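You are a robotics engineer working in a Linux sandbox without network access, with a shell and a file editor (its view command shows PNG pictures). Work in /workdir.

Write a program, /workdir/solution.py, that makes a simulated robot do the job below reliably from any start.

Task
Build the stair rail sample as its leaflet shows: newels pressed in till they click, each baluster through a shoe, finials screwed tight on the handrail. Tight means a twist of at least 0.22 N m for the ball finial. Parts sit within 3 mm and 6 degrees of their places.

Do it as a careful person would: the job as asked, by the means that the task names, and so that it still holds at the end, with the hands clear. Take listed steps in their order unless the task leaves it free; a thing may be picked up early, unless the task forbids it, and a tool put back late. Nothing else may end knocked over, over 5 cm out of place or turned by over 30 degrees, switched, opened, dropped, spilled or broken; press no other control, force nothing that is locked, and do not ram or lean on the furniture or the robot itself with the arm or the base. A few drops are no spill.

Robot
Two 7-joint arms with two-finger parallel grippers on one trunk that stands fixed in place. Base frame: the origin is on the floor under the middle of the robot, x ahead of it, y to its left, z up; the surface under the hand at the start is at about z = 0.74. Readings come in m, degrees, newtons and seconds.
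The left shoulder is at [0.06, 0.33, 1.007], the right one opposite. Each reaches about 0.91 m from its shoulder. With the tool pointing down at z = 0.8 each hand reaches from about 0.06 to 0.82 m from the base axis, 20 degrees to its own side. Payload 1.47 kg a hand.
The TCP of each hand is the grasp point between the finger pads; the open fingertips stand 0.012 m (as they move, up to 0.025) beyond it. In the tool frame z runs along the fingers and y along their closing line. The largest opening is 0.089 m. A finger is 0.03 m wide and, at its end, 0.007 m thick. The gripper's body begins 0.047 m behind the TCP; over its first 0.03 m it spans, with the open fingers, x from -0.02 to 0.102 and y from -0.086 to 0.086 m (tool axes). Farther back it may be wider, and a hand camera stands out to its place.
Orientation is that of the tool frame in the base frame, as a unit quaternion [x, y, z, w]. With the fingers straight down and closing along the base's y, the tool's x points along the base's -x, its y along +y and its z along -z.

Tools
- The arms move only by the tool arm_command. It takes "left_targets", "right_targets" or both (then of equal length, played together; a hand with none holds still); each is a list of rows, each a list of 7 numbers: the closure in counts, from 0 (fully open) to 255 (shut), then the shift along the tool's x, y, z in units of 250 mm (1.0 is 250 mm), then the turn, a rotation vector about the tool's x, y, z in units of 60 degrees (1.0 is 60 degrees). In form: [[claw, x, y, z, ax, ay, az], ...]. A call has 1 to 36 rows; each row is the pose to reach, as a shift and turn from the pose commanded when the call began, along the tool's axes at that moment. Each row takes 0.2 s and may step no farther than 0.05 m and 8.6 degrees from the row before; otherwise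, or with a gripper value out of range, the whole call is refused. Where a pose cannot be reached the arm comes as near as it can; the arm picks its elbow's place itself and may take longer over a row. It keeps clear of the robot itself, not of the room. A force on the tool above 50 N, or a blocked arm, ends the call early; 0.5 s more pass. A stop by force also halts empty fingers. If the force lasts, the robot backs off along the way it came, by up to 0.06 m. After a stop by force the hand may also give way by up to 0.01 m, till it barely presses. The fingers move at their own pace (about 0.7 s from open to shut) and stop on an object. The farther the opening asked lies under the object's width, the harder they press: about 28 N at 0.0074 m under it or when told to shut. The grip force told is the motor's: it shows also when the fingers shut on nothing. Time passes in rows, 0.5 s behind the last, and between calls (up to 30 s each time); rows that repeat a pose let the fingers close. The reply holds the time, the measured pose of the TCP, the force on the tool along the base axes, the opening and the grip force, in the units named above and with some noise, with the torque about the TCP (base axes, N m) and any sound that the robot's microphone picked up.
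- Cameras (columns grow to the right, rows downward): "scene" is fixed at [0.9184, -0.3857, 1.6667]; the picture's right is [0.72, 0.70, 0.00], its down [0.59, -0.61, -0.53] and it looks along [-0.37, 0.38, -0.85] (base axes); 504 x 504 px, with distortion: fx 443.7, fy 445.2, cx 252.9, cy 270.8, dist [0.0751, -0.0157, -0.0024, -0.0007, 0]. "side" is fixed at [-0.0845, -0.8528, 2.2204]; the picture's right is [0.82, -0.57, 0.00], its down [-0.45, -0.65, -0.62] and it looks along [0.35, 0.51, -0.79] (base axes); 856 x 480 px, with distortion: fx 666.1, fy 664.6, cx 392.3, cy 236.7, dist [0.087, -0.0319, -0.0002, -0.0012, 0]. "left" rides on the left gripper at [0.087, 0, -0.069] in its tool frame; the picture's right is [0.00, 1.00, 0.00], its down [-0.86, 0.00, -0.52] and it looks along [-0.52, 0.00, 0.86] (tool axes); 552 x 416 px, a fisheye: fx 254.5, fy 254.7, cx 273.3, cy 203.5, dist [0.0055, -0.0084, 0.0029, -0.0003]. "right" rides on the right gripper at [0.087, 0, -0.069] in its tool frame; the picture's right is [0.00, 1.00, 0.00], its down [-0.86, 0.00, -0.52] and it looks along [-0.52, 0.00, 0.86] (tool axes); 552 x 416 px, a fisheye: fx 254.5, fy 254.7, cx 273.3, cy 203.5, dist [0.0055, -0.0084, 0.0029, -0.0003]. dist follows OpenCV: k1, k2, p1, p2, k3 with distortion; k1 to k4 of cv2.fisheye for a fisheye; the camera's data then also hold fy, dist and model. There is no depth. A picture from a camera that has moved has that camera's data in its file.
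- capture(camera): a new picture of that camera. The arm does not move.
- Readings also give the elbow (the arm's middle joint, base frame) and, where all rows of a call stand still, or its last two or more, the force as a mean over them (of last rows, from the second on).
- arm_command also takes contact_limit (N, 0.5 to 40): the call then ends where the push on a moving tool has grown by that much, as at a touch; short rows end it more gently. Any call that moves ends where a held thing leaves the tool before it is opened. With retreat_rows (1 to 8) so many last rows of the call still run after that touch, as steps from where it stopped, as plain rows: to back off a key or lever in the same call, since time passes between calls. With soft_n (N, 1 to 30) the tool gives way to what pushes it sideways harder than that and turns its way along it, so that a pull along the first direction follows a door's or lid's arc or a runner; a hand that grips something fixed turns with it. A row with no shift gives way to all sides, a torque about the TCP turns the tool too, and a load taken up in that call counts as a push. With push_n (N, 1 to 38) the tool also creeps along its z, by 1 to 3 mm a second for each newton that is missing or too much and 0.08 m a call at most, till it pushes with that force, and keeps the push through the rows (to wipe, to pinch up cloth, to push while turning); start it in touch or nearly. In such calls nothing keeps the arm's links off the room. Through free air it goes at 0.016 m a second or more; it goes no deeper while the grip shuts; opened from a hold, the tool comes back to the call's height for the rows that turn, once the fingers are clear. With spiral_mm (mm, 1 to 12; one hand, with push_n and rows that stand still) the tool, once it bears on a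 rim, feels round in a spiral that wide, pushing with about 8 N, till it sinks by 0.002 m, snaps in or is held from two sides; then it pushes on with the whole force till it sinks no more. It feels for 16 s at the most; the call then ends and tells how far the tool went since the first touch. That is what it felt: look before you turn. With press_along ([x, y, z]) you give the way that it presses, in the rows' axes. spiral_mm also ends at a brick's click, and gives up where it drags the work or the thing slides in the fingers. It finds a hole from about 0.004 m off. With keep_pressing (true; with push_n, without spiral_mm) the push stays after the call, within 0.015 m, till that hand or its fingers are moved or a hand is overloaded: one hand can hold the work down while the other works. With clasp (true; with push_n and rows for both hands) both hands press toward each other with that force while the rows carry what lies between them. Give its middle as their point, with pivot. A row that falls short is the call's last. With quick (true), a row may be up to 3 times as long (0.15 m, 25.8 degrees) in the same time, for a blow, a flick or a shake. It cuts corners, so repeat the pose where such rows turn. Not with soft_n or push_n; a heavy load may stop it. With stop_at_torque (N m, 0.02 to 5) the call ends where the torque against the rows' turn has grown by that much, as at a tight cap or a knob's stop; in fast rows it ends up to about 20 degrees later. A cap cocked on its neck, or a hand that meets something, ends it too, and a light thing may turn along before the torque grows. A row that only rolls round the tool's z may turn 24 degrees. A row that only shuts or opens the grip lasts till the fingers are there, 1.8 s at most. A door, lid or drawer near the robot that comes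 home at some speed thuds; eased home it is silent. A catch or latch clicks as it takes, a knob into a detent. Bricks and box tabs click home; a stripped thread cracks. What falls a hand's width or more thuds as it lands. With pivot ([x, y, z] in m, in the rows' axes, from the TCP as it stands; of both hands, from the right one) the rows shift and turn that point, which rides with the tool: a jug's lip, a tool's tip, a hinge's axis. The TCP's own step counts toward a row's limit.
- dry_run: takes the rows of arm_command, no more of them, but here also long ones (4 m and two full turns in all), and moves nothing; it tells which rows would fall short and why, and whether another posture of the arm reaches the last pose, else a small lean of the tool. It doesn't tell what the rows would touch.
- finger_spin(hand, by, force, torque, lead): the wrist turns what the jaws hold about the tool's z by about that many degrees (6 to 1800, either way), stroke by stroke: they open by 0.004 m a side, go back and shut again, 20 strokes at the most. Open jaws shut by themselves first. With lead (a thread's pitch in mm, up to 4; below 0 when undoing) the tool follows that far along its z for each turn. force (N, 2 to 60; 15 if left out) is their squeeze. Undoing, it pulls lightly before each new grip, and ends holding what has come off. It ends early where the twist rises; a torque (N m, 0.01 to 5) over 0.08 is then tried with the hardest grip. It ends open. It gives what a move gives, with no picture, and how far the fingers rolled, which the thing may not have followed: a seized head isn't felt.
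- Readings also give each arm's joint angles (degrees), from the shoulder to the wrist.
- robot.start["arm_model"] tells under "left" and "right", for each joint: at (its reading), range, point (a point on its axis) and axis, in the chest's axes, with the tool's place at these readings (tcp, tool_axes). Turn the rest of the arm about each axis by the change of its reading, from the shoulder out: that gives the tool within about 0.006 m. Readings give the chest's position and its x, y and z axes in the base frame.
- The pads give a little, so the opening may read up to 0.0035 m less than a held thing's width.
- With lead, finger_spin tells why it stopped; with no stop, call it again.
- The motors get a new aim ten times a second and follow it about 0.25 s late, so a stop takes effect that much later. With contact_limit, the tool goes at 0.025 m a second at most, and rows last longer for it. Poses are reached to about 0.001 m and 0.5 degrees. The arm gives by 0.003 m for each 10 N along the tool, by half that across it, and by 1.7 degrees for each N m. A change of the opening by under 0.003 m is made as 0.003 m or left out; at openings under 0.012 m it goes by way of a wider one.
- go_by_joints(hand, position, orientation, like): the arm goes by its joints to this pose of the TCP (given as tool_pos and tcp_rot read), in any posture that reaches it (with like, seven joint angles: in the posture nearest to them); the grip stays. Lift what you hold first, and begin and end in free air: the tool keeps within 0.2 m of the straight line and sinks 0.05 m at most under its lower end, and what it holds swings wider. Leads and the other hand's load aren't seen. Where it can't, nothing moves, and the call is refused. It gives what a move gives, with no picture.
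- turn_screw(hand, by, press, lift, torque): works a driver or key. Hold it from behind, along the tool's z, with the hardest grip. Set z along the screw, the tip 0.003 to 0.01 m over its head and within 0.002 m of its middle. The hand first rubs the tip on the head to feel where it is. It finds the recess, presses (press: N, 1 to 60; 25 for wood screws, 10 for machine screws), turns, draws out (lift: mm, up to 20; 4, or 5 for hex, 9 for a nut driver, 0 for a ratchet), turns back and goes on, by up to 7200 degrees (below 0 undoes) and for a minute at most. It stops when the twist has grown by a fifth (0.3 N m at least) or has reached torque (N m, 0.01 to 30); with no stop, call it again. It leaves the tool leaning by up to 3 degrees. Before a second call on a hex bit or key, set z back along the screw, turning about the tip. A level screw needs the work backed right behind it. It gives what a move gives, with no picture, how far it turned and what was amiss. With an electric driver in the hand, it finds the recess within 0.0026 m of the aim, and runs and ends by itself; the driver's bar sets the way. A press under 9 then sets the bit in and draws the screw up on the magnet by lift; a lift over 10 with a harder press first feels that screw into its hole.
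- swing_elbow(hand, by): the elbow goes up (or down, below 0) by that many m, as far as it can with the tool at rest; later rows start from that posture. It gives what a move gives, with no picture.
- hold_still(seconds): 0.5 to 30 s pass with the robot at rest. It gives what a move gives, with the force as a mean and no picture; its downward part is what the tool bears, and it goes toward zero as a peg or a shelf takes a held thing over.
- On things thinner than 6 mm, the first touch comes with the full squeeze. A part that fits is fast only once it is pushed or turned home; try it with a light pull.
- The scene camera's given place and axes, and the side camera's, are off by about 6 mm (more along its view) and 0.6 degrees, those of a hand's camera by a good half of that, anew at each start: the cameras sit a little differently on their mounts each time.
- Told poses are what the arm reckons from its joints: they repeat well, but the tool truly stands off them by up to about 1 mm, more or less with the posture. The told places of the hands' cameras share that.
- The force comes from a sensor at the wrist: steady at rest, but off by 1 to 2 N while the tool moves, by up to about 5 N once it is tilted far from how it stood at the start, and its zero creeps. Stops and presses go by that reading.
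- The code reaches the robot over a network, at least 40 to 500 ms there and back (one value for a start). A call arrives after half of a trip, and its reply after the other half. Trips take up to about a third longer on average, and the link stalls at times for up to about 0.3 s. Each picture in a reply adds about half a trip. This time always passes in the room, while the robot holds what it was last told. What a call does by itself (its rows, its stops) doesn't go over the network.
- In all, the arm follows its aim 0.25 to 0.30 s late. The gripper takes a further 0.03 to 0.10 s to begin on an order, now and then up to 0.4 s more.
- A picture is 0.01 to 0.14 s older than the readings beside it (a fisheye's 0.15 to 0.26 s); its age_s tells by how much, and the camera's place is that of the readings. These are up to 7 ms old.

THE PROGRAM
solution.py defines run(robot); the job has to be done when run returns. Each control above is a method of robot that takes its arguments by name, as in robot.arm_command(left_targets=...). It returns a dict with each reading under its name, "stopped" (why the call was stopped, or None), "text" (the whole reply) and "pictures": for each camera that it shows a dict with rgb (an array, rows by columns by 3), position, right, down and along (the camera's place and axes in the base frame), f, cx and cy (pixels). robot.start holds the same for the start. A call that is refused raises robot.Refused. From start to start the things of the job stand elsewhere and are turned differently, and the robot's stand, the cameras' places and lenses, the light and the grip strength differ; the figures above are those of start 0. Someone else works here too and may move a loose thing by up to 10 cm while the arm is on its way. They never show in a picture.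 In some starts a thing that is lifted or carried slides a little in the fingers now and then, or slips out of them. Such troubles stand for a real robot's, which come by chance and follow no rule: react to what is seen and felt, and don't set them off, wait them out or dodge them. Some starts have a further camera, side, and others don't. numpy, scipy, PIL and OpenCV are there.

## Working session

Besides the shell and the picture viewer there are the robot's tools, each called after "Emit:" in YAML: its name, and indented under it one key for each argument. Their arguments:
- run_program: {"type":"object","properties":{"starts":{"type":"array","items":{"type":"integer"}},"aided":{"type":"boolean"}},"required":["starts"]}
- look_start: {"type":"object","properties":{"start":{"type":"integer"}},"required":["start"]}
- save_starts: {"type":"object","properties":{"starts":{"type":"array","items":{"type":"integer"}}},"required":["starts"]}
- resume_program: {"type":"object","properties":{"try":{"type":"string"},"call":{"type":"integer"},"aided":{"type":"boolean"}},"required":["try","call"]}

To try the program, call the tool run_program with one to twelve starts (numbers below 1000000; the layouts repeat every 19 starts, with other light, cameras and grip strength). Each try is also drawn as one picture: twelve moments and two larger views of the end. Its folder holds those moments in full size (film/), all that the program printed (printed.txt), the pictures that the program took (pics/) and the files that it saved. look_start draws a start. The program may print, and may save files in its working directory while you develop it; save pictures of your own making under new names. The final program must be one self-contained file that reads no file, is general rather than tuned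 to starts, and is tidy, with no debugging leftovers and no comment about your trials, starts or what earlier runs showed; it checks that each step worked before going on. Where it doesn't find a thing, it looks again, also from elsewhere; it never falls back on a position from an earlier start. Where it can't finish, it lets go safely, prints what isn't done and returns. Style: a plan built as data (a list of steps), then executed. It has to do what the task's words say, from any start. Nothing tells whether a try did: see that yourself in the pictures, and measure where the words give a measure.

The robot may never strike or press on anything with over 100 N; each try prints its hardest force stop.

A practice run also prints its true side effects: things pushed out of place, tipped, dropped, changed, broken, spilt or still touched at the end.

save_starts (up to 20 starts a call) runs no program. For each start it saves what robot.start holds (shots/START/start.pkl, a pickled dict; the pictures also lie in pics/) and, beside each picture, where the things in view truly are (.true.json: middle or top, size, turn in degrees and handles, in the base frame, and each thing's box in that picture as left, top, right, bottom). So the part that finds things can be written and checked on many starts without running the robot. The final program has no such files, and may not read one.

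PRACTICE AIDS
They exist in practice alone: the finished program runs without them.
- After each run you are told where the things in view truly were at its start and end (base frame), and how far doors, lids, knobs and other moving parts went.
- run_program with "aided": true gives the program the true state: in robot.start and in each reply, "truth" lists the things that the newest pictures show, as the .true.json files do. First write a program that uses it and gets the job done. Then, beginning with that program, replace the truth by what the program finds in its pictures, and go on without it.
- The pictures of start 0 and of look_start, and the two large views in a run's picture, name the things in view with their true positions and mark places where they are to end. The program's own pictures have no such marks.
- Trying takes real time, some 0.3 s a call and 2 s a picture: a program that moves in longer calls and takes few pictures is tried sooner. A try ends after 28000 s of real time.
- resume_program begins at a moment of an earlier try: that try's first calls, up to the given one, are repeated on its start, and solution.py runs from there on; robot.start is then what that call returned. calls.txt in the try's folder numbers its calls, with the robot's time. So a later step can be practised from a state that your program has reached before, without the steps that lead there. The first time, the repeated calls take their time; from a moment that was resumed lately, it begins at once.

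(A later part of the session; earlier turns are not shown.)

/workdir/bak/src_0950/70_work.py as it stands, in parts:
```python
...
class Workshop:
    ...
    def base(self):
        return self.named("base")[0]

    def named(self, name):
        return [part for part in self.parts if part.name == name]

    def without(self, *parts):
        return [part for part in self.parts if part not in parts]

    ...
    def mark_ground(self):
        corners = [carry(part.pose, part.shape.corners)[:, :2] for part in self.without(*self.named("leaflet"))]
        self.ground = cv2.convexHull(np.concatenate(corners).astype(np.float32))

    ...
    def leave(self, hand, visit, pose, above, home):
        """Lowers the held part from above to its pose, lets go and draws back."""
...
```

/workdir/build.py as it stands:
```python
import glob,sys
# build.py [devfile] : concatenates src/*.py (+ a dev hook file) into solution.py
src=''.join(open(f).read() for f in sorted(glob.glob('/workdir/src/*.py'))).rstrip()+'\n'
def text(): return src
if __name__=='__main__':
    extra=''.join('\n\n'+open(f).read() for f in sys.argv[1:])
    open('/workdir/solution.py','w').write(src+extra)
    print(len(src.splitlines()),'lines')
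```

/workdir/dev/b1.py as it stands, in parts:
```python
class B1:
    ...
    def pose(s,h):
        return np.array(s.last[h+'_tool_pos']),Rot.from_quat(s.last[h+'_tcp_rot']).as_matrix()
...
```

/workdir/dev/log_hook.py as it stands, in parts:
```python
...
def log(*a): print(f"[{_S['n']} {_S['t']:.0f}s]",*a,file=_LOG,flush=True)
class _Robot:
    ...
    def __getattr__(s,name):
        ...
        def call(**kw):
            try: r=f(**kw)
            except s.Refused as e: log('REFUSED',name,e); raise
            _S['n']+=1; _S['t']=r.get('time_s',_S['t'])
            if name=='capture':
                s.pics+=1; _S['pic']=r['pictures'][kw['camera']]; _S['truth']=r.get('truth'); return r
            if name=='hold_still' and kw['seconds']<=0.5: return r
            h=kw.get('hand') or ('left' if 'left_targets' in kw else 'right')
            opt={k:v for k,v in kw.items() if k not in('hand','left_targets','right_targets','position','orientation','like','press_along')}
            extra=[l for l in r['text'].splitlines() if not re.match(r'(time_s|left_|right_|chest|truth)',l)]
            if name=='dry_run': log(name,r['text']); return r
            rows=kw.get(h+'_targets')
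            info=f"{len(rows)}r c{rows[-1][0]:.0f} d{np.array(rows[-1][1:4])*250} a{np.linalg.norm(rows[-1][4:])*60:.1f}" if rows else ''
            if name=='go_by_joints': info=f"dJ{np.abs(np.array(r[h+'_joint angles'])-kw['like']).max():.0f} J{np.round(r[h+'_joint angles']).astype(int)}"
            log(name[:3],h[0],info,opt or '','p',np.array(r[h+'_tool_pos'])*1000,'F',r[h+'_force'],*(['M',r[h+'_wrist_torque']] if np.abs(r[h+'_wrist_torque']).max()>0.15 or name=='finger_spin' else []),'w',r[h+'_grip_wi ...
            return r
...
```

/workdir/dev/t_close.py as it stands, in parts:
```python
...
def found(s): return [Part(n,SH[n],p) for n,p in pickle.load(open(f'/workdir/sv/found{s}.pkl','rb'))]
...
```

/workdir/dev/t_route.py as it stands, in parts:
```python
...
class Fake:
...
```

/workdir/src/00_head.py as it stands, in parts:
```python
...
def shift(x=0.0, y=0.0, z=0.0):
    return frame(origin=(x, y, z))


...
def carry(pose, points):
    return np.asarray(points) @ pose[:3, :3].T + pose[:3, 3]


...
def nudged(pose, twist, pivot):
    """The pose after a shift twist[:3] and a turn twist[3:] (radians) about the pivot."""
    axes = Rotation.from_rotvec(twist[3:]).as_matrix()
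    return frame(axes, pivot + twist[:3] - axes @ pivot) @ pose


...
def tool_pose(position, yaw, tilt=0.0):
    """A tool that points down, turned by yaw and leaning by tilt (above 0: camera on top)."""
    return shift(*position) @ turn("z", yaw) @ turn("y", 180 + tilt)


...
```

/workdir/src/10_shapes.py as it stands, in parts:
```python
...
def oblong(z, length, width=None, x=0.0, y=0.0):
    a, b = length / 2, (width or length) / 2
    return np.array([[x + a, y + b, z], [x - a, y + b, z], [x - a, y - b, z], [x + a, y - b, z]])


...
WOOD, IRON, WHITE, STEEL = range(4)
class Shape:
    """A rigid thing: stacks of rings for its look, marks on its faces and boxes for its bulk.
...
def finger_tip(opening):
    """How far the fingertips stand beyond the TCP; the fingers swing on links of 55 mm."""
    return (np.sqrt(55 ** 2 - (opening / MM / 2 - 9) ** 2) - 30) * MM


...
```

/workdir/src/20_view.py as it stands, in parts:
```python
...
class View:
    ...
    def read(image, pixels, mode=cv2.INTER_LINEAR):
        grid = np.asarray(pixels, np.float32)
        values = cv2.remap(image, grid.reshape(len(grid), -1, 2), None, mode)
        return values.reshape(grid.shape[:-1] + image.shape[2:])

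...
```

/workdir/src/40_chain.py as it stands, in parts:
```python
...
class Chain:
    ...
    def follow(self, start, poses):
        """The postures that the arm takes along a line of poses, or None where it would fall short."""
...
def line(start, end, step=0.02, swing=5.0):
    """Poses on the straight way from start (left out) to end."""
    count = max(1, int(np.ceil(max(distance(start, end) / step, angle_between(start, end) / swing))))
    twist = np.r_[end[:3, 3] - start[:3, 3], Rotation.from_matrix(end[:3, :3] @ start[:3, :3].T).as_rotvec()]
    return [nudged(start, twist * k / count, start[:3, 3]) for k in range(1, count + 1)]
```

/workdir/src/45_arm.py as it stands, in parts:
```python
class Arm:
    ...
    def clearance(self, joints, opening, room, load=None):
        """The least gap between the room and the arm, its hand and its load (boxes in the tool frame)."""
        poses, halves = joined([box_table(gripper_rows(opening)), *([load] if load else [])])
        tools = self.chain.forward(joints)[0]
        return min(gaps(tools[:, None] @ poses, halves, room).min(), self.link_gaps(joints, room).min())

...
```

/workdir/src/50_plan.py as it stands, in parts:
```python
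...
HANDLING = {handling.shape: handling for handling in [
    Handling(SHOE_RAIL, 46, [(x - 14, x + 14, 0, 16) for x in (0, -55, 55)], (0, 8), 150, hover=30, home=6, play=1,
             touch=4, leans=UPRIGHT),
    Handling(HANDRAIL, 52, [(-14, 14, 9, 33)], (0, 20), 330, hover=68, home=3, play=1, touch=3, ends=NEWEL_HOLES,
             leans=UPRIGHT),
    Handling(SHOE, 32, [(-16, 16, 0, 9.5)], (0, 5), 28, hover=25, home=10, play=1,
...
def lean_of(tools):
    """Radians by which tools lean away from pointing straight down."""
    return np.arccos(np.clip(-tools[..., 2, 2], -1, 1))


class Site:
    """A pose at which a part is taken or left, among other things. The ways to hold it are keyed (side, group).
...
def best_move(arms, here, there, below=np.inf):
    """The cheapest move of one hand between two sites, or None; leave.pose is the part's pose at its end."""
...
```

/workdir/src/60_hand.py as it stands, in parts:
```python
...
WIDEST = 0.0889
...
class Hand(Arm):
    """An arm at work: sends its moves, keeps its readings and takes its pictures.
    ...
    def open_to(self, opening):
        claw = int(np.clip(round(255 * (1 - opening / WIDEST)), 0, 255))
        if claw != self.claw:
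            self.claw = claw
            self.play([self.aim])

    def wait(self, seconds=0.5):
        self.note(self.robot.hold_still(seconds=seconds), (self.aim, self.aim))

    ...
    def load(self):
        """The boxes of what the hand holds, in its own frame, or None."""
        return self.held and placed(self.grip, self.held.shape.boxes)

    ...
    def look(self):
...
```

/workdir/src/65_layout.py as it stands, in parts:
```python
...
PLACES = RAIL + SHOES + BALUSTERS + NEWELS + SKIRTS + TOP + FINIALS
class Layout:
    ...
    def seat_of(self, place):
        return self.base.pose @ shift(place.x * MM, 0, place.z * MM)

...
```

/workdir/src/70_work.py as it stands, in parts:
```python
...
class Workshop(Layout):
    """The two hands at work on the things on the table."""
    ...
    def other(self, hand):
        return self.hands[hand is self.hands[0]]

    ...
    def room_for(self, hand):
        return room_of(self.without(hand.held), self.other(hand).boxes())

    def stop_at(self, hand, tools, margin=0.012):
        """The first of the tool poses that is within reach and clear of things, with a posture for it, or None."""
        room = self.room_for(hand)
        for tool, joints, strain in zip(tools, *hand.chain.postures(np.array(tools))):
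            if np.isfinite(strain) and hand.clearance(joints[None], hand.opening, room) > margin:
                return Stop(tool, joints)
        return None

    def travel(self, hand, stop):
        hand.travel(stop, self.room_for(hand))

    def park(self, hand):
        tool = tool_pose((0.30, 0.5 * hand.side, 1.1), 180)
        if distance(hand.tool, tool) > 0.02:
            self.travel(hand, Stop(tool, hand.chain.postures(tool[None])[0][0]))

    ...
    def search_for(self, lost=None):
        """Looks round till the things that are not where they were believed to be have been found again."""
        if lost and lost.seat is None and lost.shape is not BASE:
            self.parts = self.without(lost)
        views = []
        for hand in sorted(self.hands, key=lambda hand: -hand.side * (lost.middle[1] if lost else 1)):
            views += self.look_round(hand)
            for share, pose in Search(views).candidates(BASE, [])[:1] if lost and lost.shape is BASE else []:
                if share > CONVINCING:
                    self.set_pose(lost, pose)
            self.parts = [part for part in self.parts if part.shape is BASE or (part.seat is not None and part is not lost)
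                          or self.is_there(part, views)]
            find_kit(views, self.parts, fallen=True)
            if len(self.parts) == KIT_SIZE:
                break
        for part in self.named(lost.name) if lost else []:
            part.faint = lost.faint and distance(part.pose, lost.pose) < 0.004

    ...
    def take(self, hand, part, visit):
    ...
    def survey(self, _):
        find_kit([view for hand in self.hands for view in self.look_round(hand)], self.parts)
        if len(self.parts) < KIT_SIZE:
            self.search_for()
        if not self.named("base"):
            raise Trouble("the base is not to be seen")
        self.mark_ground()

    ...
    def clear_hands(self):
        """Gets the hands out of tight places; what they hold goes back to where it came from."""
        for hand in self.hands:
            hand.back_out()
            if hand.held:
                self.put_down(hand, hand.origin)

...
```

```bash
cd /workdir; export OMP_NUM_THREADS=1 OPENBLAS_NUM_THREADS=1; sed -i 's/part.faint = lost.faint and/part.faint |= lost.faint and/' src/70_work.py
sed -i "s/\*(\['M',r\[h+'_wrist_torque'\]\] if np.abs(r\[h+'_wrist_torque'\]).max()>0.15 or name=='finger_spin' else \[\])/'M',r[h+'_wrist_torque']/" dev/log_hook.py; grep -c "0.15" dev/log_hook.py
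cat > dev/drop_hook.py <<'E'
# dev only: drops parts on purpose to see how they land; drags the handrail
def _see(robot):
    robot.capture(camera='scene'); return _S['truth']
def _changes(tag,before,after):
    for t in after:
        if not any(b['name']==t['name'] and np.abs(np.array(b['centre'])-t['centre']).max()<0.0015 and abs(b['tilt']-t['tilt'])<2 for b in before):
            old=[b for b in before if b['name']==t['name'] and not any(a['name']==b['name'] and np.abs(np.array(b['centre'])-a['centre']).max()<0.0015 for a in after)]
            log('DROP',tag,'|',t['name'],t['centre'],'tilt',t['tilt'],'yaw',t['yaw'],'z',t['foot_top_z'],'was',*[(b['centre'],b['tilt'],b['yaw']) for b in old[:1]])
def _drag(shop,part,push,inset,way,length):
    robot=shop.hands[0].robot;top=carry(part.pose,part.shape.corners)[:,2].max()
    spot=np.r_[(part.middle-way*inset)[:2],top+finger_tip(0)]
    hand=shop.hands[int(spot[1]<0)];yaw=np.degrees(np.arctan2(way[1],way[0]))
    shop.park(shop.other(hand));hand.open_to(0)
    stop=shop.stop_at(hand,[tool_pose(spot+(0,0,0.04),yaw+k) for k in (0,180)])
    if not stop: return log('no stop')
    shop.travel(hand,stop);hand.look();t0=_see(robot)
    hand.move(shift(z=-0.05)@hand.aim,0.003,contact_limit=4)
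    hand.move(shift(*way*length)@hand.aim,0.003,push_n=push)
    hand.aim=hand.tool;hand.move(shift(z=0.07)@hand.aim);hand.wait(1)
    t1=_see(robot);_changes(f'drag {part.name} push {push} inset {inset} way {way*length*1000}',t0,t1)
    t=min((t for t in t1 if t['name'].endswith(part.name)),key=lambda t:np.linalg.norm(part.middle-t['centre']))
    yaw0=np.degrees(np.arctan2(part.pose[1,0],part.pose[0,0]))
    if t['tilt']<5: part.pose=shift(*(np.array(t['centre'])-part.middle)[:2])@nudged(part.pose,np.radians([0,0,0,0,0,(t['yaw']-yaw0+45)%90-45]),part.middle)
def _drop(shop,name,rng,gone):
    robot=shop.hands[0].robot
    options=[p for p in shop.named(name) if p not in gone];rng.shuffle(options)
    for part in options:
        place=next(pl for pl in PLACES if pl.name==name);others=shop.without(part)
        here=Site(part,part.pose,others);there=Site(part,shift(z=HANDLING[part.shape].slide)@shop.seat_of(place),[shop.base],is_seat=True)
        move=best_move(shop.hands,here,there)
        if move: break
    else: return log('no move for',name)
    hand=move.arm;shop.park(shop.other(hand));t0=_see(robot);gone.append(part)
    shop.take(hand,part,move.take);hand.wait();log('lifted F',hand.force,'M',hand.torque*1000,'lever',(part.middle-hand.tool[:3,3])*1000)
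    up=rng.uniform(0.0,0.15) if rng.random()<0.8 else rng.uniform(0.15,0.25);side=(move.leave.raised.tool[:3,3]-hand.aim[:3,3])*[1,1,0]*up*rng.uniform(0,1.5)
    for _ in range(4):
        goal=shift(*side[:2],up)@hand.aim;path=hand.chain.follow(hand.joints,line(hand.aim,shift(z=0.04)@goal))
        if path is not None and hand.clearance(path,hand.opening,shop.room_for(hand),hand.load)>0.004: break
        up,side=up*0.7,side*0
    hand.move(goal,0.02);hand.held=None;hand.claw=int(round(255*(1-(move.take.width+0.008)/WIDEST)))
    hand.move(shift(z=0.04)@hand.aim,0.008);hand.open_to(min(WIDEST,move.take.width+0.03));hand.move(shift(z=0.03)@hand.aim);hand.wait(2)
    t1=_see(robot);_changes(f'{name} up {up*1000:.0f}+{(move.take.raised.tool[2,3]-move.take.tool[2,3])*1000:.0f} lean {np.degrees(lean_of(move.take.tool)):.0f}',t0,t1)
    new=[t for t in t1 if t['name'].split()[-1]==name.split()[-1] and not any(np.abs(np.array(b['centre'])-t['centre']).max()<0.0015 for b in t0)]
    if new: 
        t=new[0];size=np.array(t['size'])*500;lo,hi=np.array(t['foot_top_z'])*1000
        r=max(size)*0.7;part.shape=Shape([(WOOD,[oblong(0,10,10),oblong(10,10,10)])],[(-r,r,-r,r,lo,hi)]);part.pose=shift(*t['centre'][:2]);part.name='dropped'
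def _experiment(robot):
    shop=Workshop(robot);shop.survey(None);rng=np.random.default_rng(int(robot.start['left_tool_pos'][0]*1e4)+1);gone=[]
    _lk=Hand.look
    def lk(s): v=_lk(s);log('   tare F',s.force,'M',s.torque*1000);return v
    Hand.look=lk
    def attempt(f,*a):
        try: f(*a)
        except shop.mishaps as e:
            log('TROUBLE',e)
            try: shop.clear_hands()
            except shop.mishaps as e: log('TROUBLE2',e)
    rail=shop.named('handrail')[0];way=rail.pose[:3,1]*np.sign(rail.pose[:3,1]@(rail.middle-shop.base.middle))
    push=int(rng.choice([5,8,12,18]));inset=float(rng.choice([0,0.008]))
    attempt(_drag,shop,rail,push,inset,way,0.02);attempt(_drag,shop,rail,push,0.008-inset,-way,0.02)
    woods=['white','oak'];rng.shuffle(woods)
    for batch in (['handrail','twisted baluster',woods[0]+' newel',woods[1]+' skirt','finial','shoe','knuckle baluster'],['shoe rail','knuckle baluster',woods[1]+' newel',woods[0]+' skirt','shoe','finial','twisted baluster']):
        for name in batch: attempt(_drop,shop,name,rng,gone)
        log('SURVEY')
        for hand in shop.hands: attempt(shop.look_round,hand)
        log('TRUTH',_see(robot))
_run=_experiment
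E
python3 build.py dev/cache_hook.py dev/log_hook.py dev/drop_hook.py
cat > /tmp/a.py <<'E'
import sys;sys.path.insert(0,'/workdir/dev')
from t_route import *
import json
_S={'truth':None};log=lambda *a:print(*a)
exec(open('/workdir/dev/drop_hook.py').read())
r=Fake(0);TR=json.load(open(glob.glob('/workdir/shots/0/pics/*scene.true.json')[0]));TR=TR['things'] if isinstance(TR,dict) else TR
Fake.capture=lambda s,camera:_S.update(truth=TR)
def sv(s,_): s.parts=found(0);s.mark_ground()
Workshop.survey=sv;Workshop.look_round=lambda s,h:0
_am=Fake.arm_command;CUR[:]=[types.SimpleNamespace(width=0.001)]
_experiment(r)
E
timeout 500 python3 /tmp/a.py 2>&1 | grep -v tare | cut -c1-200 | tail -30
```

```text
0
1950 lines
lifted F [0 0 0] M [0 0 0] lever [ 0.0123  0.012  -9.3106]
lifted F [0 0 0] M [0 0 0] lever [  3.4703  -0.4034 -84.4779]
lifted F [0 0 0] M [0 0 0] lever [ 35.8484 -24.9215 -11.9815]
lifted F [0 0 0] M [0 0 0] lever [  0.0199   0.0113 -11.543 ]
no move for finial
lifted F [0 0 0] M [0 0 0] lever [  1.603   -0.6038 -19.4682]
lifted F [0 0 0] M [0 0 0] lever [  2.3231  -0.3037 -84.7337]
   falls short
SURVEY
TRUTH [{'name': 'oak sample base', 'centre': [0.557, 0.087, 0.763], 'size': [0.42, 0.118, 0.047], 'yaw': -88.0, 'tilt': 0, 'foot_top_z': [0.74, 0.787], 'box': [208, 199, 356, 339]}, {'name': 'oak shoe
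lifted F [0 0 0] M [0 0 0] lever [  0.0136  -0.0044 -19.3904]
lifted F [0 0 0] M [0 0 0] lever [  0.1583   1.1659 -84.8913]
lifted F [0 0 0] M [0 0 0] lever [  2.3577 -28.9918 -12.6943]
lifted F [0 0 0] M [0 0 0] lever [  0.106    0.0205 -11.5424]
lifted F [0 0 0] M [0 0 0] lever [  1.6132   1.4045 -17.4581]
no move for finial
lifted F [0 0 0] M [0 0 0] lever [ -1.0511  -8.3774 -79.942 ]
SURVEY
TRUTH [{'name': 'oak sample base', 'centre': [0.557, 0.087, 0.763], 'size': [0.42, 0.118, 0.047], 'yaw': -88.0, 'tilt': 0, 'foot_top_z': [0.74, 0.787], 'box': [208, 199, 356, 339]}, {'name': 'oak shoe
```

```bash
cd /workdir; sed -i 's/        move=best_move(shop.hands,here,there)$/        move=best_move(shop.hands,here,there) or best_move(shop.hands,here,here)/' dev/drop_hook.py; python3 build.py dev/cache_hook.py dev/log_hook.py dev/drop_hook.py
```

```text
1950 lines
```

Emit:
run_program:
  starts: [0,1,2,4,5,7,8,9,11,12,16,17]
  aided: true

```text
start 0: the program ran to its end; ended at 579 s after 357 calls; force stops 0; side effects: none; picture: runs/014_start0/film.png
truly, at the start (base frame, m): oak sample base middle [0.557, 0.087, 0.763], turned -88.0 degrees; oak shoe rail middle [0.709, 0.122, 0.748], turned 73.0 degrees; iron shoe middle [0.711, -0.08, 0.751], turned 158.0 degrees; twisted baluster middle [0.546, -0.231, 0.843], turned -97.0 degrees; iron shoe middle [0.584, -0.334, 0.751], turned -137.0 degrees; knuckle baluster middle [0.486, -0.224, 0.843], turned -97.0 degrees; iron shoe middle [0.826, -0.145, 0.751], turned -75.0 degrees; knuckle baluster middle [0.605, -0.239, 0.843], turned -97.0 degrees; iron shoe middle [0.398, -0.288, 0.751], turned -18.0 degrees; twisted baluster middle [0.665, -0.246, 0.843], turned -97.0 degrees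; white newel skirt middle [0.439, 0.546, 0.753], turned 99.0 degrees; oak newel skirt middle [0.689, 0.452, 0.753], turned 173.0 degrees; oak handrail middle [0.448, 0.053, 0.76], turned -90.0 degrees; white newel middle [0.392, 0.376, 0.761], turned -85.0 degrees; oak newel middle [0.68, 0.578, 0.761], turned -35.0 degrees; ball finial middle [0.574, 0.568, 0.757], turned -167.0 degrees
truly, at the end (base frame, m): oak sample base middle [0.557, 0.088, 0.763], turned -88.0 degrees; oak shoe rail middle [0.693, 0.118, 0.748], turned 80.0 degrees; iron shoe middle [0.711, -0.08, 0.751], turned 158.0 degrees; twisted baluster middle [0.578, -0.11, 0.782], turned 83.0 degrees; iron shoe middle [0.582, -0.328, 0.751], turned -138.0 degrees; knuckle baluster middle [0.486, -0.224, 0.843], turned -98.0 degrees; iron shoe middle [0.826, -0.145, 0.751], turned -75.0 degrees; knuckle baluster middle [0.605, -0.239, 0.843], turned -97.0 degrees; iron shoe middle [0.366, -0.299, 0.751], turned -38.0 degrees; twisted baluster middle [0.651, -0.19, 0.837], turned -114.0 degrees; white newel skirt middle [0.444, 0.522, 0.753], turned 104.0 degrees; oak newel skirt middle [0.7, 0.468, 0.753], turned 146.0 degrees; oak handrail middle [0.448, 0.05, 0.76], turned -92.0 degrees; white newel middle [0.389, 0.371, 0.761], turned -72.0 degrees; oak newel middle [0.682, 0.584, 0.761], turned -40.0 degrees; ball finial middle [0.506, 0.525, 0.757], turned 160.0 degrees

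start 1: the program ran to its end; ended at 287 s after 141 calls; force stops 0; side effects: none; picture: runs/014_start1/film.png
truly, at the start (base frame, m): oak sample base middle [0.551, 0.058, 0.763], turned -91.0 degrees; oak shoe rail middle [0.676, 0.086, 0.748], turned -93.0 degrees; iron shoe middle [0.579, -0.354, 0.751], turned 69.0 degrees; twisted baluster middle [0.559, -0.246, 0.843], turned -98.0 degrees; iron shoe middle [0.758, -0.123, 0.751], turned 114.0 degrees; knuckle baluster middle [0.5, -0.238, 0.843], turned -98.0 degrees; iron shoe middle [0.407, -0.26, 0.751], turned -151.0 degrees; knuckle baluster middle [0.619, -0.254, 0.843], turned -98.0 degrees; iron shoe middle [0.764, -0.354, 0.751], turned 42.0 degrees; twisted baluster middle [0.678, -0.263, 0.843], turned -98.0 degrees; white newel skirt middle [0.594, 0.587, 0.753], turned -115.0 degrees; oak newel skirt middle [0.738, 0.505, 0.753], turned -15.0 degrees; oak handrail middle [0.445, 0.08, 0.76], turned -90.0 degrees; white newel middle [0.386, 0.328, 0.761], turned 83.0 degrees; oak newel middle [0.669, 0.27, 0.856], turned 134.0 degrees; ball finial middle [0.619, 0.464, 0.757], turned -61.0 degrees
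truly, at the end (base frame, m): oak sample base middle [0.551, 0.058, 0.763], turned -91.0 degrees; oak shoe rail middle [0.676, 0.086, 0.748], turned -93.0 degrees; iron shoe middle [0.579, -0.354, 0.751], turned 69.0 degrees; twisted baluster middle [0.559, -0.246, 0.843], turned -98.0 degrees; iron shoe middle [0.762, -0.12, 0.751], turned 136.0 degrees; knuckle baluster middle [0.5, -0.238, 0.843], turned -98.0 degrees; iron shoe middle [0.407, -0.26, 0.751], turned -151.0 degrees; knuckle baluster middle [0.613, -0.258, 0.843], turned -98.0 degrees; iron shoe middle [0.764, -0.354, 0.751], turned 42.0 degrees; twisted baluster middle [0.647, -0.279, 0.786], turned -6.0 degrees; white newel skirt middle [0.587, 0.542, 0.753], turned -106.0 degrees; oak newel skirt middle [0.738, 0.505, 0.753], turned -15.0 degrees; oak handrail middle [0.465, 0.074, 0.76], turned -91.0 degrees; white newel middle [0.382, 0.329, 0.761], turned 97.0 degrees; oak newel middle [0.667, 0.271, 0.856], turned 131.0 degrees; ball finial middle [0.619, 0.464, 0.757], turned -61.0 degrees

start 2: the program ran to its end; ended at 453 s after 317 calls; force stops 0; side effects: none; picture: runs/014_start2/film.png
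truly, at the start (base frame, m): oak sample base middle [0.564, -0.032, 0.763], turned -87.0 degrees; oak shoe rail middle [0.704, -0.126, 0.748], turned 94.0 degrees; iron shoe middle [0.57, -0.488, 0.751], turned 150.0 degrees; twisted baluster middle [0.501, -0.349, 0.843], turned -73.0 degrees; iron shoe middle [0.683, -0.484, 0.751], turned 176.0 degrees; knuckle baluster middle [0.444, -0.367, 0.843], turned -73.0 degrees; iron shoe middle [0.868, -0.358, 0.751], turned -161.0 degrees; knuckle baluster middle [0.559, -0.332, 0.843], turned -73.0 degrees; iron shoe middle [0.475, -0.458, 0.751], turned -141.0 degrees; twisted baluster middle [0.616, -0.315, 0.843], turned -73.0 degrees; white newel skirt middle [0.788, 0.393, 0.753], turned -44.0 degrees; oak newel skirt middle [0.631, 0.457, 0.753], turned -161.0 degrees; oak handrail middle [0.442, -0.014, 0.76], turned -88.0 degrees; white newel middle [0.709, 0.164, 0.856], turned -93.0 degrees; oak newel middle [0.607, 0.34, 0.856], turned -111.0 degrees; ball finial middle [0.44, 0.298, 0.757], turned 26.0 degrees
truly, at the end (base frame, m): oak sample base middle [0.563, -0.032, 0.763], turned -87.0 degrees; oak shoe rail middle [0.719, -0.1, 0.748], turned 78.0 degrees; iron shoe middle [0.579, -0.49, 0.751], turned 164.0 degrees; twisted baluster middle [0.501, -0.351, 0.843], turned -74.0 degrees; iron shoe middle [0.72, -0.444, 0.751], turned -71.0 degrees; knuckle baluster middle [0.443, -0.367, 0.843], turned -74.0 degrees; iron shoe middle [0.868, -0.358, 0.751], turned -161.0 degrees; knuckle baluster middle [0.559, -0.334, 0.843], turned -74.0 degrees; iron shoe middle [0.56, -0.568, 0.754], turned 96.0 degrees; twisted baluster middle [0.621, -0.385, 0.774], turned 106.0 degrees; white newel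 skirt middle [0.819, 0.368, 0.753], turned -41.0 degrees; oak newel skirt middle [0.627, 0.458, 0.753], turned -162.0 degrees; oak handrail middle [0.453, -0.014, 0.76], turned -89.0 degrees; white newel middle [0.65, 0.025, 0.761], turned -1.0 degrees; oak newel middle [0.7, 0.349, 0.765], turned -177.0 degrees; ball finial middle [0.547, 0.365, 0.765], turned 126.0 degrees

start 4: the program ran to its end; ended at 554 s after 312 calls; force stops 0; side effects: sr finial1 on the floor; sr handrail on the floor; sr handrail was dropped, not set down; sr baluster1 was dropped, not set down; sr shoerail was dropped, not set down; sr newel1 was dropped, not set down; picture: runs/014_start4/film.png
truly, at the start (base frame, m): oak sample base middle [0.518, -0.021, 0.763], turned -91.0 degrees; oak shoe rail middle [0.66, 0.0, 0.748], turned -100.0 degrees; iron shoe middle [0.681, -0.179, 0.751], turned -23.0 degrees; twisted baluster middle [0.521, -0.31, 0.843], turned -95.0 degrees; iron shoe middle [0.377, -0.26, 0.751], turned -39.0 degrees; knuckle baluster middle [0.461, -0.305, 0.843], turned -95.0 degrees; iron shoe middle [0.458, -0.397, 0.751], turned 159.0 degrees; knuckle baluster middle [0.581, -0.315, 0.843], turned -95.0 degrees; iron shoe middle [0.736, -0.319, 0.751], turned -98.0 degrees; twisted baluster middle [0.641, -0.319, 0.843], turned -95.0 degrees; white newel skirt middle [0.388, 0.268, 0.753], turned 56.0 degrees; oak newel skirt middle [0.477, 0.438, 0.753], turned 100.0 degrees; oak handrail middle [0.405, -0.021, 0.76], turned -88.0 degrees; white newel middle [0.563, 0.372, 0.856], turned 174.0 degrees; oak newel middle [0.705, 0.291, 0.761], turned -97.0 degrees; ball finial middle [0.64, 0.349, 0.757], turned -147.0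 degrees
truly, at the end (base frame, m): oak sample base middle [0.519, -0.021, 0.763], turned -91.0 degrees; oak shoe rail middle [0.676, -0.005, 0.763], turned -100.0 degrees; iron shoe middle [0.681, -0.179, 0.751], turned -23.0 degrees; twisted baluster middle [0.521, -0.31, 0.843], turned -95.0 degrees; iron shoe middle [0.376, -0.258, 0.751], turned -40.0 degrees; knuckle baluster middle [0.466, -0.275, 0.875], turned -79.0 degrees; iron shoe middle [0.459, -0.393, 0.754], turned 158.0 degrees; knuckle baluster middle [0.581, -0.315, 0.843], turned -99.0 degrees; iron shoe middle [0.736, -0.319, 0.751], turned -98.0 degrees; twisted baluster middle [0.64, -0.319, 0.843], turned -93.0 degrees; white newel skirt middle [0.413, 0.25, 0.753], turned 57.0 degrees; oak newel skirt middle [0.477, 0.438, 0.753], turned 100.0 degrees; oak handrail middle [0.341, 0.053, 0.02], turned -93.0 degrees; white newel middle [0.563, 0.372, 0.856], turned 174.0 degrees; oak newel middle [0.722, 0.251, 0.761], turned -48.0 degrees; ball finial middle [0.64, 0.349, 0.757], turned -147.0 degrees

start 5: the program ran to its end; ended at 611 s after 359 calls; force stops 0; side effects: sr baluster1 was dropped, not set down; sr baluster2 was dropped, not set down; sr newel0 was dropped, not set down; sr shoerail was dropped, not set down; picture: runs/014_start5/film.png
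truly, at the start (base frame, m): oak sample base middle [0.464, -0.095, 0.763], turned -87.0 degrees; oak shoe rail middle [0.578, -0.168, 0.748], turned -93.0 degrees; iron shoe middle [0.374, -0.475, 0.751], turned 91.0 degrees; twisted baluster middle [0.445, -0.372, 0.843], turned -85.0 degrees; iron shoe middle [0.516, -0.454, 0.751], turned 146.0 degrees; knuckle baluster middle [0.385, -0.378, 0.843], turned -85.0 degrees; iron shoe middle [0.47, -0.525, 0.751], turned 6.0 degrees; knuckle baluster middle [0.504, -0.367, 0.843], turned -85.0 degrees; iron shoe middle [0.594, -0.456, 0.751], turned 175.0 degrees; twisted baluster middle [0.564, -0.361, 0.843], turned -85.0 degrees; white newel skirt middle [0.7, 0.21, 0.753], turned -18.0 degrees; oak newel skirt middle [0.658, 0.385, 0.753], turned -53.0 degrees; oak handrail middle [0.334, -0.09, 0.76], turned 93.0 degrees; white newel middle [0.603, 0.113, 0.761], turned -105.0 degrees; oak newel middle [0.513, 0.334, 0.761], turned 142.0 degrees; ball finial middle [0.386, 0.345, 0.757], turned 100.0 degrees
truly, at the end (base frame, m): oak sample base middle [0.464, -0.095, 0.763], turned -87.0 degrees; oak shoe rail middle [0.561, -0.157, 0.748], turned -92.0 degrees; iron shoe middle [0.374, -0.475, 0.751], turned 91.0 degrees; twisted baluster middle [0.445, -0.372, 0.843], turned -85.0 degrees; iron shoe middle [0.516, -0.454, 0.751], turned 146.0 degrees; knuckle baluster middle [0.397, -0.482, 0.767], turned 95.0 degrees; iron shoe middle [0.47, -0.525, 0.751], turned 6.0 degrees; knuckle baluster middle [0.499, -0.323, 0.837], turned -114.0 degrees; iron shoe middle [0.593, -0.454, 0.751], turned -169.0 degrees; twisted baluster middle [0.639, -0.288, 0.748], turned -12.0 degrees; white newel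 skirt middle [0.677, 0.228, 0.765], turned -88.0 degrees; oak newel skirt middle [0.638, 0.312, 0.753], turned -31.0 degrees; oak handrail middle [0.308, -0.098, 0.76], turned 100.0 degrees; white newel middle [0.598, 0.123, 0.761], turned 153.0 degrees; oak newel middle [0.522, 0.318, 0.761], turned 149.0 degrees; ball finial middle [0.342, 0.416, 0.757], turned 9.0 degrees

start 7: the program ran to its end; ended at 506 s after 364 calls; force stops 0; side effects: none; picture: runs/014_start7/film.png
truly, at the start (base frame, m): oak sample base middle [0.516, -0.02, 0.763], turned -90.0 degrees; oak shoe rail middle [0.673, -0.026, 0.748], turned -107.0 degrees; iron shoe middle [0.386, -0.443, 0.751], turned 35.0 degrees; twisted baluster middle [0.416, -0.318, 0.843], turned -79.0 degrees; iron shoe middle [0.728, -0.329, 0.751], turned -162.0 degrees; knuckle baluster middle [0.357, -0.33, 0.843], turned -79.0 degrees; iron shoe middle [0.638, -0.396, 0.751], turned -115.0 degrees; knuckle baluster middle [0.475, -0.307, 0.843], turned -79.0 degrees; iron shoe middle [0.679, -0.454, 0.751], turned 160.0 degrees; twisted baluster middle [0.533, -0.295, 0.843], turned -79.0 degrees; white newel skirt middle [0.483, 0.462, 0.753], turned -148.0 degrees; oak newel skirt middle [0.4, 0.31, 0.753], turned -99.0 degrees; oak handrail middle [0.33, 0.009, 0.76], turned -90.0 degrees; white newel middle [0.604, 0.375, 0.856], turned 170.0 degrees; oak newel middle [0.694, 0.259, 0.761], turned -92.0 degrees; ball finial middle [0.631, 0.166, 0.757], turned 61.0 degrees
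truly, at the end (base frame, m):

start 8: the program ran to its end; ended at 519 s after 337 calls; force stops 0; side effects: sr newel1 on the floor; picture: runs/014_start8/film.png
truly, at the start (base frame, m): oak sample base middle [0.579, 0.03, 0.763], turned -90.0 degrees; oak shoe rail middle [0.699, -0.068, 0.748], turned 99.0 degrees; iron shoe middle [0.813, -0.356, 0.751], turned 161.0 degrees; twisted baluster middle [0.616, -0.261, 0.843], turned -90.0 degrees; iron shoe middle [0.403, -0.117, 0.751], turned 2.0 degrees; knuckle baluster middle [0.556, -0.261, 0.843], turned -90.0 degrees; iron shoe middle [0.537, -0.345, 0.751], turned 15.0 degrees; knuckle baluster middle [0.676, -0.26, 0.843], turned -90.0 degrees; iron shoe middle [0.855, -0.264, 0.751], turned -109.0 degrees; twisted baluster middle [0.736, -0.26, 0.843], turned -90.0 degrees; white newel skirt middle [0.588, 0.483, 0.753], turned -3.0 degrees; oak newel skirt middle [0.762, 0.481, 0.753], turned 176.0 degrees; oak handrail middle [0.475, 0.034, 0.76], turned -90.0 degrees; white newel middle [0.778, 0.342, 0.761], turned -35.0 degrees; oak newel middle [0.413, 0.392, 0.761], turned 68.0 degrees; ball finial middle [0.777, 0.281, 0.757], turned 2.0 degrees
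truly, at the end (base frame, m):

start 9: the program ran to its end; ended at 582 s after 367 calls; force stops 0; side effects: sr finial0 on the floor; picture: runs/014_start9/film.png
truly, at the start (base frame, m): oak sample base middle [0.504, 0.094, 0.763], turned -90.0 degrees; oak shoe rail middle [0.635, 0.08, 0.748], turned -90.0 degrees; iron shoe middle [0.688, -0.233, 0.751], turned -100.0 degrees; twisted baluster middle [0.489, -0.218, 0.843], turned -92.0 degrees; iron shoe middle [0.461, -0.332, 0.751], turned 48.0 degrees; knuckle baluster middle [0.429, -0.216, 0.843], turned -92.0 degrees; iron shoe middle [0.36, -0.276, 0.751], turned 106.0 degrees; knuckle baluster middle [0.548, -0.22, 0.843], turned -92.0 degrees; iron shoe middle [0.693, -0.054, 0.751], turned 81.0 degrees; twisted baluster middle [0.608, -0.222, 0.843], turned -92.0 degrees; white newel skirt middle [0.426, 0.363, 0.753], turned 23.0 degrees; oak newel skirt middle [0.632, 0.268, 0.753], turned -113.0 degrees; oak handrail middle [0.391, 0.078, 0.76], turned -92.0 degrees; white newel middle [0.716, 0.386, 0.761], turned 142.0 degrees; oak newel middle [0.695, 0.522, 0.761], turned -178.0 degrees; ball finial middle [0.334, 0.337, 0.757], turned -174.0 degrees
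truly, at the end (base frame, m): oak sample base middle [0.506, 0.094, 0.763], turned -90.0 degrees; oak shoe rail middle [0.637, 0.083, 0.748], turned -107.0 degrees; iron shoe middle [0.688, -0.233, 0.751], turned -100.0 degrees; twisted baluster middle [0.488, -0.224, 0.843], turned -92.0 degrees; iron shoe middle [0.461, -0.332, 0.751], turned 48.0 degrees; knuckle baluster middle [0.529, -0.192, 0.79], turned -93.0 degrees; iron shoe middle [0.369, -0.259, 0.751], turned 103.0 degrees; knuckle baluster middle [0.528, -0.312, 0.769], turned 88.0 degrees; iron shoe middle [0.687, -0.047, 0.751], turned 82.0 degrees; twisted baluster middle [0.608, -0.222, 0.843], turned -88.0 degrees; white newel skirt middle [0.426, 0.379, 0.753], turned 5.0 degrees; oak newel skirt middle [0.599, 0.189, 0.753], turned -97.0 degrees; oak handrail middle [0.416, 0.083, 0.76], turned -90.0 degrees; white newel middle [0.743, 0.39, 0.761], turned -169.0 degrees; oak newel middle [0.701, 0.535, 0.761], turned -170.0 degrees; ball finial middle [-0.342, 0.206, 0.017], turned -97.0 degrees

start 11: the program ran to its end; ended at 544 s after 340 calls; force stops 0; side effects: sr baluster2 was dropped, not set down; sr shoerail was dropped, not set down; sr newel0 was dropped, not set down; sr baluster0 was dropped, not set down; sr baluster1 was dropped, not set down; picture: runs/014_start11/film.png
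truly, at the start (base frame, m): oak sample base middle [0.436, 0.091, 0.763], turned -89.0 degrees; oak shoe rail middle [0.6, 0.065, 0.748], turned -92.0 degrees; iron shoe middle [0.319, -0.227, 0.751], turned 128.0 degrees; twisted baluster middle [0.471, -0.228, 0.843], turned -71.0 degrees; iron shoe middle [0.602, -0.362, 0.751], turned -70.0 degrees; knuckle baluster middle [0.415, -0.248, 0.843], turned -71.0 degrees; iron shoe middle [0.376, -0.387, 0.751], turned 156.0 degrees; knuckle baluster middle [0.528, -0.209, 0.843], turned -71.0 degrees; iron shoe middle [0.604, -0.11, 0.751], turned 118.0 degrees; twisted baluster middle [0.585, -0.19, 0.843], turned -71.0 degrees; white newel skirt middle [0.702, 0.501, 0.753], turned 143.0 degrees; oak newel skirt middle [0.54, 0.54, 0.753], turned 16.0 degrees; oak handrail middle [0.327, 0.055, 0.76], turned 89.0 degrees; white newel middle [0.497, 0.443, 0.761], turned -11.0 degrees; oak newel middle [0.574, 0.287, 0.856], turned -20.0 degrees; ball finial middle [0.674, 0.369, 0.757], turned -91.0 degrees
truly, at the end (base frame, m): oak sample base middle [0.436, 0.091, 0.763], turned -89.0 degrees; oak shoe rail middle [0.6, 0.065, 0.748], turned -92.0 degrees; iron shoe middle [0.323, -0.233, 0.751], turned -146.0 degrees; twisted baluster middle [0.471, -0.229, 0.843], turned -73.0 degrees; iron shoe middle [0.631, -0.359, 0.751], turned -62.0 degrees; knuckle baluster middle [0.41, -0.25, 0.843], turned -71.0 degrees; iron shoe middle [0.376, -0.387, 0.751], turned 156.0 degrees; knuckle baluster middle [0.52, -0.18, 0.875], turned -70.0 degrees; iron shoe middle [0.604, -0.11, 0.751], turned 118.0 degrees; twisted baluster middle [0.585, -0.19, 0.843], turned -71.0 degrees; white newel skirt middle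 [0.669, 0.454, 0.753], turned 151.0 degrees; oak newel skirt middle [0.54, 0.54, 0.753], turned 16.0 degrees; oak handrail middle [0.339, 0.054, 0.76], turned 90.0 degrees; white newel middle [0.513, 0.477, 0.761], turned 77.0 degrees; oak newel middle [0.564, 0.258, 0.856], turned -18.0 degrees; ball finial middle [0.711, 0.355, 0.757], turned 75.0 degrees

start 12: the program ran to its end; ended at 603 s after 352 calls; force stops 0; side effects: none; picture: runs/014_start12/film.png
truly, at the start (base frame, m): oak sample base middle [0.58, 0.142, 0.763], turned -88.0 degrees; oak shoe rail middle [0.696, 0.143, 0.748], turned -90.0 degrees; iron shoe middle [0.488, -0.359, 0.751], turned 174.0 degrees; twisted baluster middle [0.553, -0.174, 0.843], turned -89.0 degrees; iron shoe middle [0.427, -0.166, 0.751], turned -163.0 degrees; knuckle baluster middle [0.493, -0.175, 0.843], turned -89.0 degrees; iron shoe middle [0.688, -0.281, 0.751], turned -147.0 degrees; knuckle baluster middle [0.613, -0.172, 0.843], turned -89.0 degrees; iron shoe middle [0.427, -0.286, 0.751], turned -166.0 degrees; twisted baluster middle [0.673, -0.171, 0.843], turned -89.0 degrees; white newel skirt middle [0.412, 0.381, 0.753], turned -4.0 degrees; oak newel skirt middle [0.564, 0.589, 0.753], turned -122.0 degrees; oak handrail middle [0.461, 0.115, 0.76], turned -90.0 degrees; white newel middle [0.867, 0.363, 0.761], turned 87.0 degrees; oak newel middle [0.811, 0.506, 0.761], turned 151.0 degrees; ball finial middle [0.386, 0.112, 0.757], turned 159.0 degrees
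truly, at the end (base frame, m): oak sample base middle [0.582, 0.142, 0.763], turned -88.0 degrees; oak shoe rail middle [0.699, 0.142, 0.748], turned -91.0 degrees; iron shoe middle [0.564, -0.303, 0.757], turned -113.0 degrees; twisted baluster middle [0.553, -0.174, 0.843], turned -89.0 degrees; iron shoe middle [0.426, -0.168, 0.751], turned -162.0 degrees; knuckle baluster middle [0.494, -0.175, 0.843], turned -87.0 degrees; iron shoe middle [0.688, -0.281, 0.751], turned -147.0 degrees; knuckle baluster middle [0.613, -0.158, 0.875], turned -86.0 degrees; iron shoe middle [0.427, -0.286, 0.751], turned -166.0 degrees; twisted baluster middle [0.589, -0.341, 0.748], turned 176.0 degrees; white newel skirt middle [0.422, 0.347, 0.753], turned -13.0 degrees; oak newel skirt middle [0.593, 0.554, 0.753], turned -120.0 degrees; oak handrail middle [0.502, 0.114, 0.766], turned -87.0 degrees; white newel middle [0.872, 0.364, 0.761], turned 85.0 degrees; oak newel middle [0.812, 0.505, 0.761], turned 172.0 degrees; ball finial middle [0.386, 0.112, 0.757], turned 159.0 degrees

start 16: the program ran to its end; ended at 485 s after 333 calls; force stops 0; side effects: sr baluster1 was dropped, not set down; sr handrail was dropped, not set down; sr baluster2 was dropped, not set down; sr baluster0 was dropped, not set down; sr shoerail was dropped, not set down; picture: runs/014_start16/film.png
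truly, at the start (base frame, m): oak sample base middle [0.528, -0.033, 0.763], turned -88.0 degrees; oak shoe rail middle [0.662, -0.03, 0.748], turned -86.0 degrees; iron shoe middle [0.772, -0.427, 0.751], turned 162.0 degrees; twisted baluster middle [0.542, -0.323, 0.843], turned -96.0 degrees; iron shoe middle [0.696, -0.478, 0.751], turned -96.0 degrees; knuckle baluster middle [0.482, -0.318, 0.843], turned -96.0 degrees; iron shoe middle [0.389, -0.282, 0.751], turned 12.0 degrees; knuckle baluster middle [0.601, -0.329, 0.843], turned -96.0 degrees; iron shoe middle [0.623, -0.412, 0.751], turned -29.0 degrees; twisted baluster middle [0.661, -0.335, 0.843], turned -96.0 degrees; white newel skirt middle [0.794, 0.233, 0.753], turned -70.0 degrees; oak newel skirt middle [0.435, 0.406, 0.753], turned 164.0 degrees; oak handrail middle [0.399, -0.036, 0.76], turned 91.0 degrees; white newel middle [0.449, 0.321, 0.761], turned -125.0 degrees; oak newel middle [0.643, 0.486, 0.761], turned 154.0 degrees; ball finial middle [0.325, 0.095, 0.757], turned -15.0 degrees
truly, at the end (base frame, m):

start 17: the program ran to its end; ended at 648 s after 385 calls; force stops 0; side effects: sr baluster1 was dropped, not set down; sr baluster0 was dropped, not set down; sr baluster3 was dropped, not set down; sr baluster2 was dropped, not set down; sr newel0 was dropped, not set down; sr handrail was dropped, not set down; picture: runs/014_start17/film.png
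truly, at the start (base frame, m): oak sample base middle [0.476, 0.039, 0.763], turned -93.0 degrees; oak shoe rail middle [0.608, 0.045, 0.748], turned -93.0 degrees; iron shoe middle [0.577, -0.407, 0.751], turned -51.0 degrees; twisted baluster middle [0.549, -0.291, 0.843], turned -87.0 degrees; iron shoe middle [0.429, -0.457, 0.751], turned 43.0 degrees; knuckle baluster middle [0.489, -0.295, 0.843], turned -87.0 degrees; iron shoe middle [0.298, -0.303, 0.751], turned 138.0 degrees; knuckle baluster middle [0.609, -0.288, 0.843], turned -87.0 degrees; iron shoe middle [0.633, -0.172, 0.751], turned -135.0 degrees; twisted baluster middle [0.669, -0.284, 0.843], turned -87.0 degrees; white newel skirt middle [0.426, 0.473, 0.753], turned 12.0 degrees; oak newel skirt middle [0.527, 0.512, 0.753], turned -18.0 degrees; oak handrail middle [0.348, -0.05, 0.76], turned 90.0 degrees; white newel middle [0.631, 0.504, 0.761], turned -92.0 degrees; oak newel middle [0.718, 0.401, 0.761], turned 82.0 degrees; ball finial middle [0.351, 0.267, 0.757], turned 9.0 degrees
truly, at the end (base frame, m): oak sample base middle [0.476, 0.039, 0.763], turned -93.0 degrees; oak shoe rail middle [0.612, 0.044, 0.748], turned -93.0 degrees; iron shoe middle [0.559, -0.297, 0.789], turned -52.0 degrees; twisted baluster middle [0.636, -0.201, 0.748], turned -66.0 degrees; iron shoe middle [0.429, -0.457, 0.751], turned 43.0 degrees; knuckle baluster middle [0.492, -0.297, 0.789], turned -86.0 degrees; iron shoe middle [0.3, -0.285, 0.751], turned 147.0 degrees; knuckle baluster middle [0.466, -0.219, 0.752], turned -60.0 degrees; iron shoe middle [0.633, -0.171, 0.751], turned -136.0 degrees; twisted baluster middle [0.669, -0.285, 0.843], turned -85.0 degrees; white newel skirt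 middle [0.437, 0.384, 0.753], turned 16.0 degrees; oak newel skirt middle [0.528, 0.515, 0.753], turned -17.0 degrees; oak handrail middle [0.351, -0.029, 0.766], turned 86.0 degrees; white newel middle [0.482, 0.434, 0.774], turned -90.0 degrees; oak newel middle [0.736, 0.4, 0.761], turned 120.0 degrees; ball finial middle [0.406, 0.274, 0.757], turned -83.0 degrees
```

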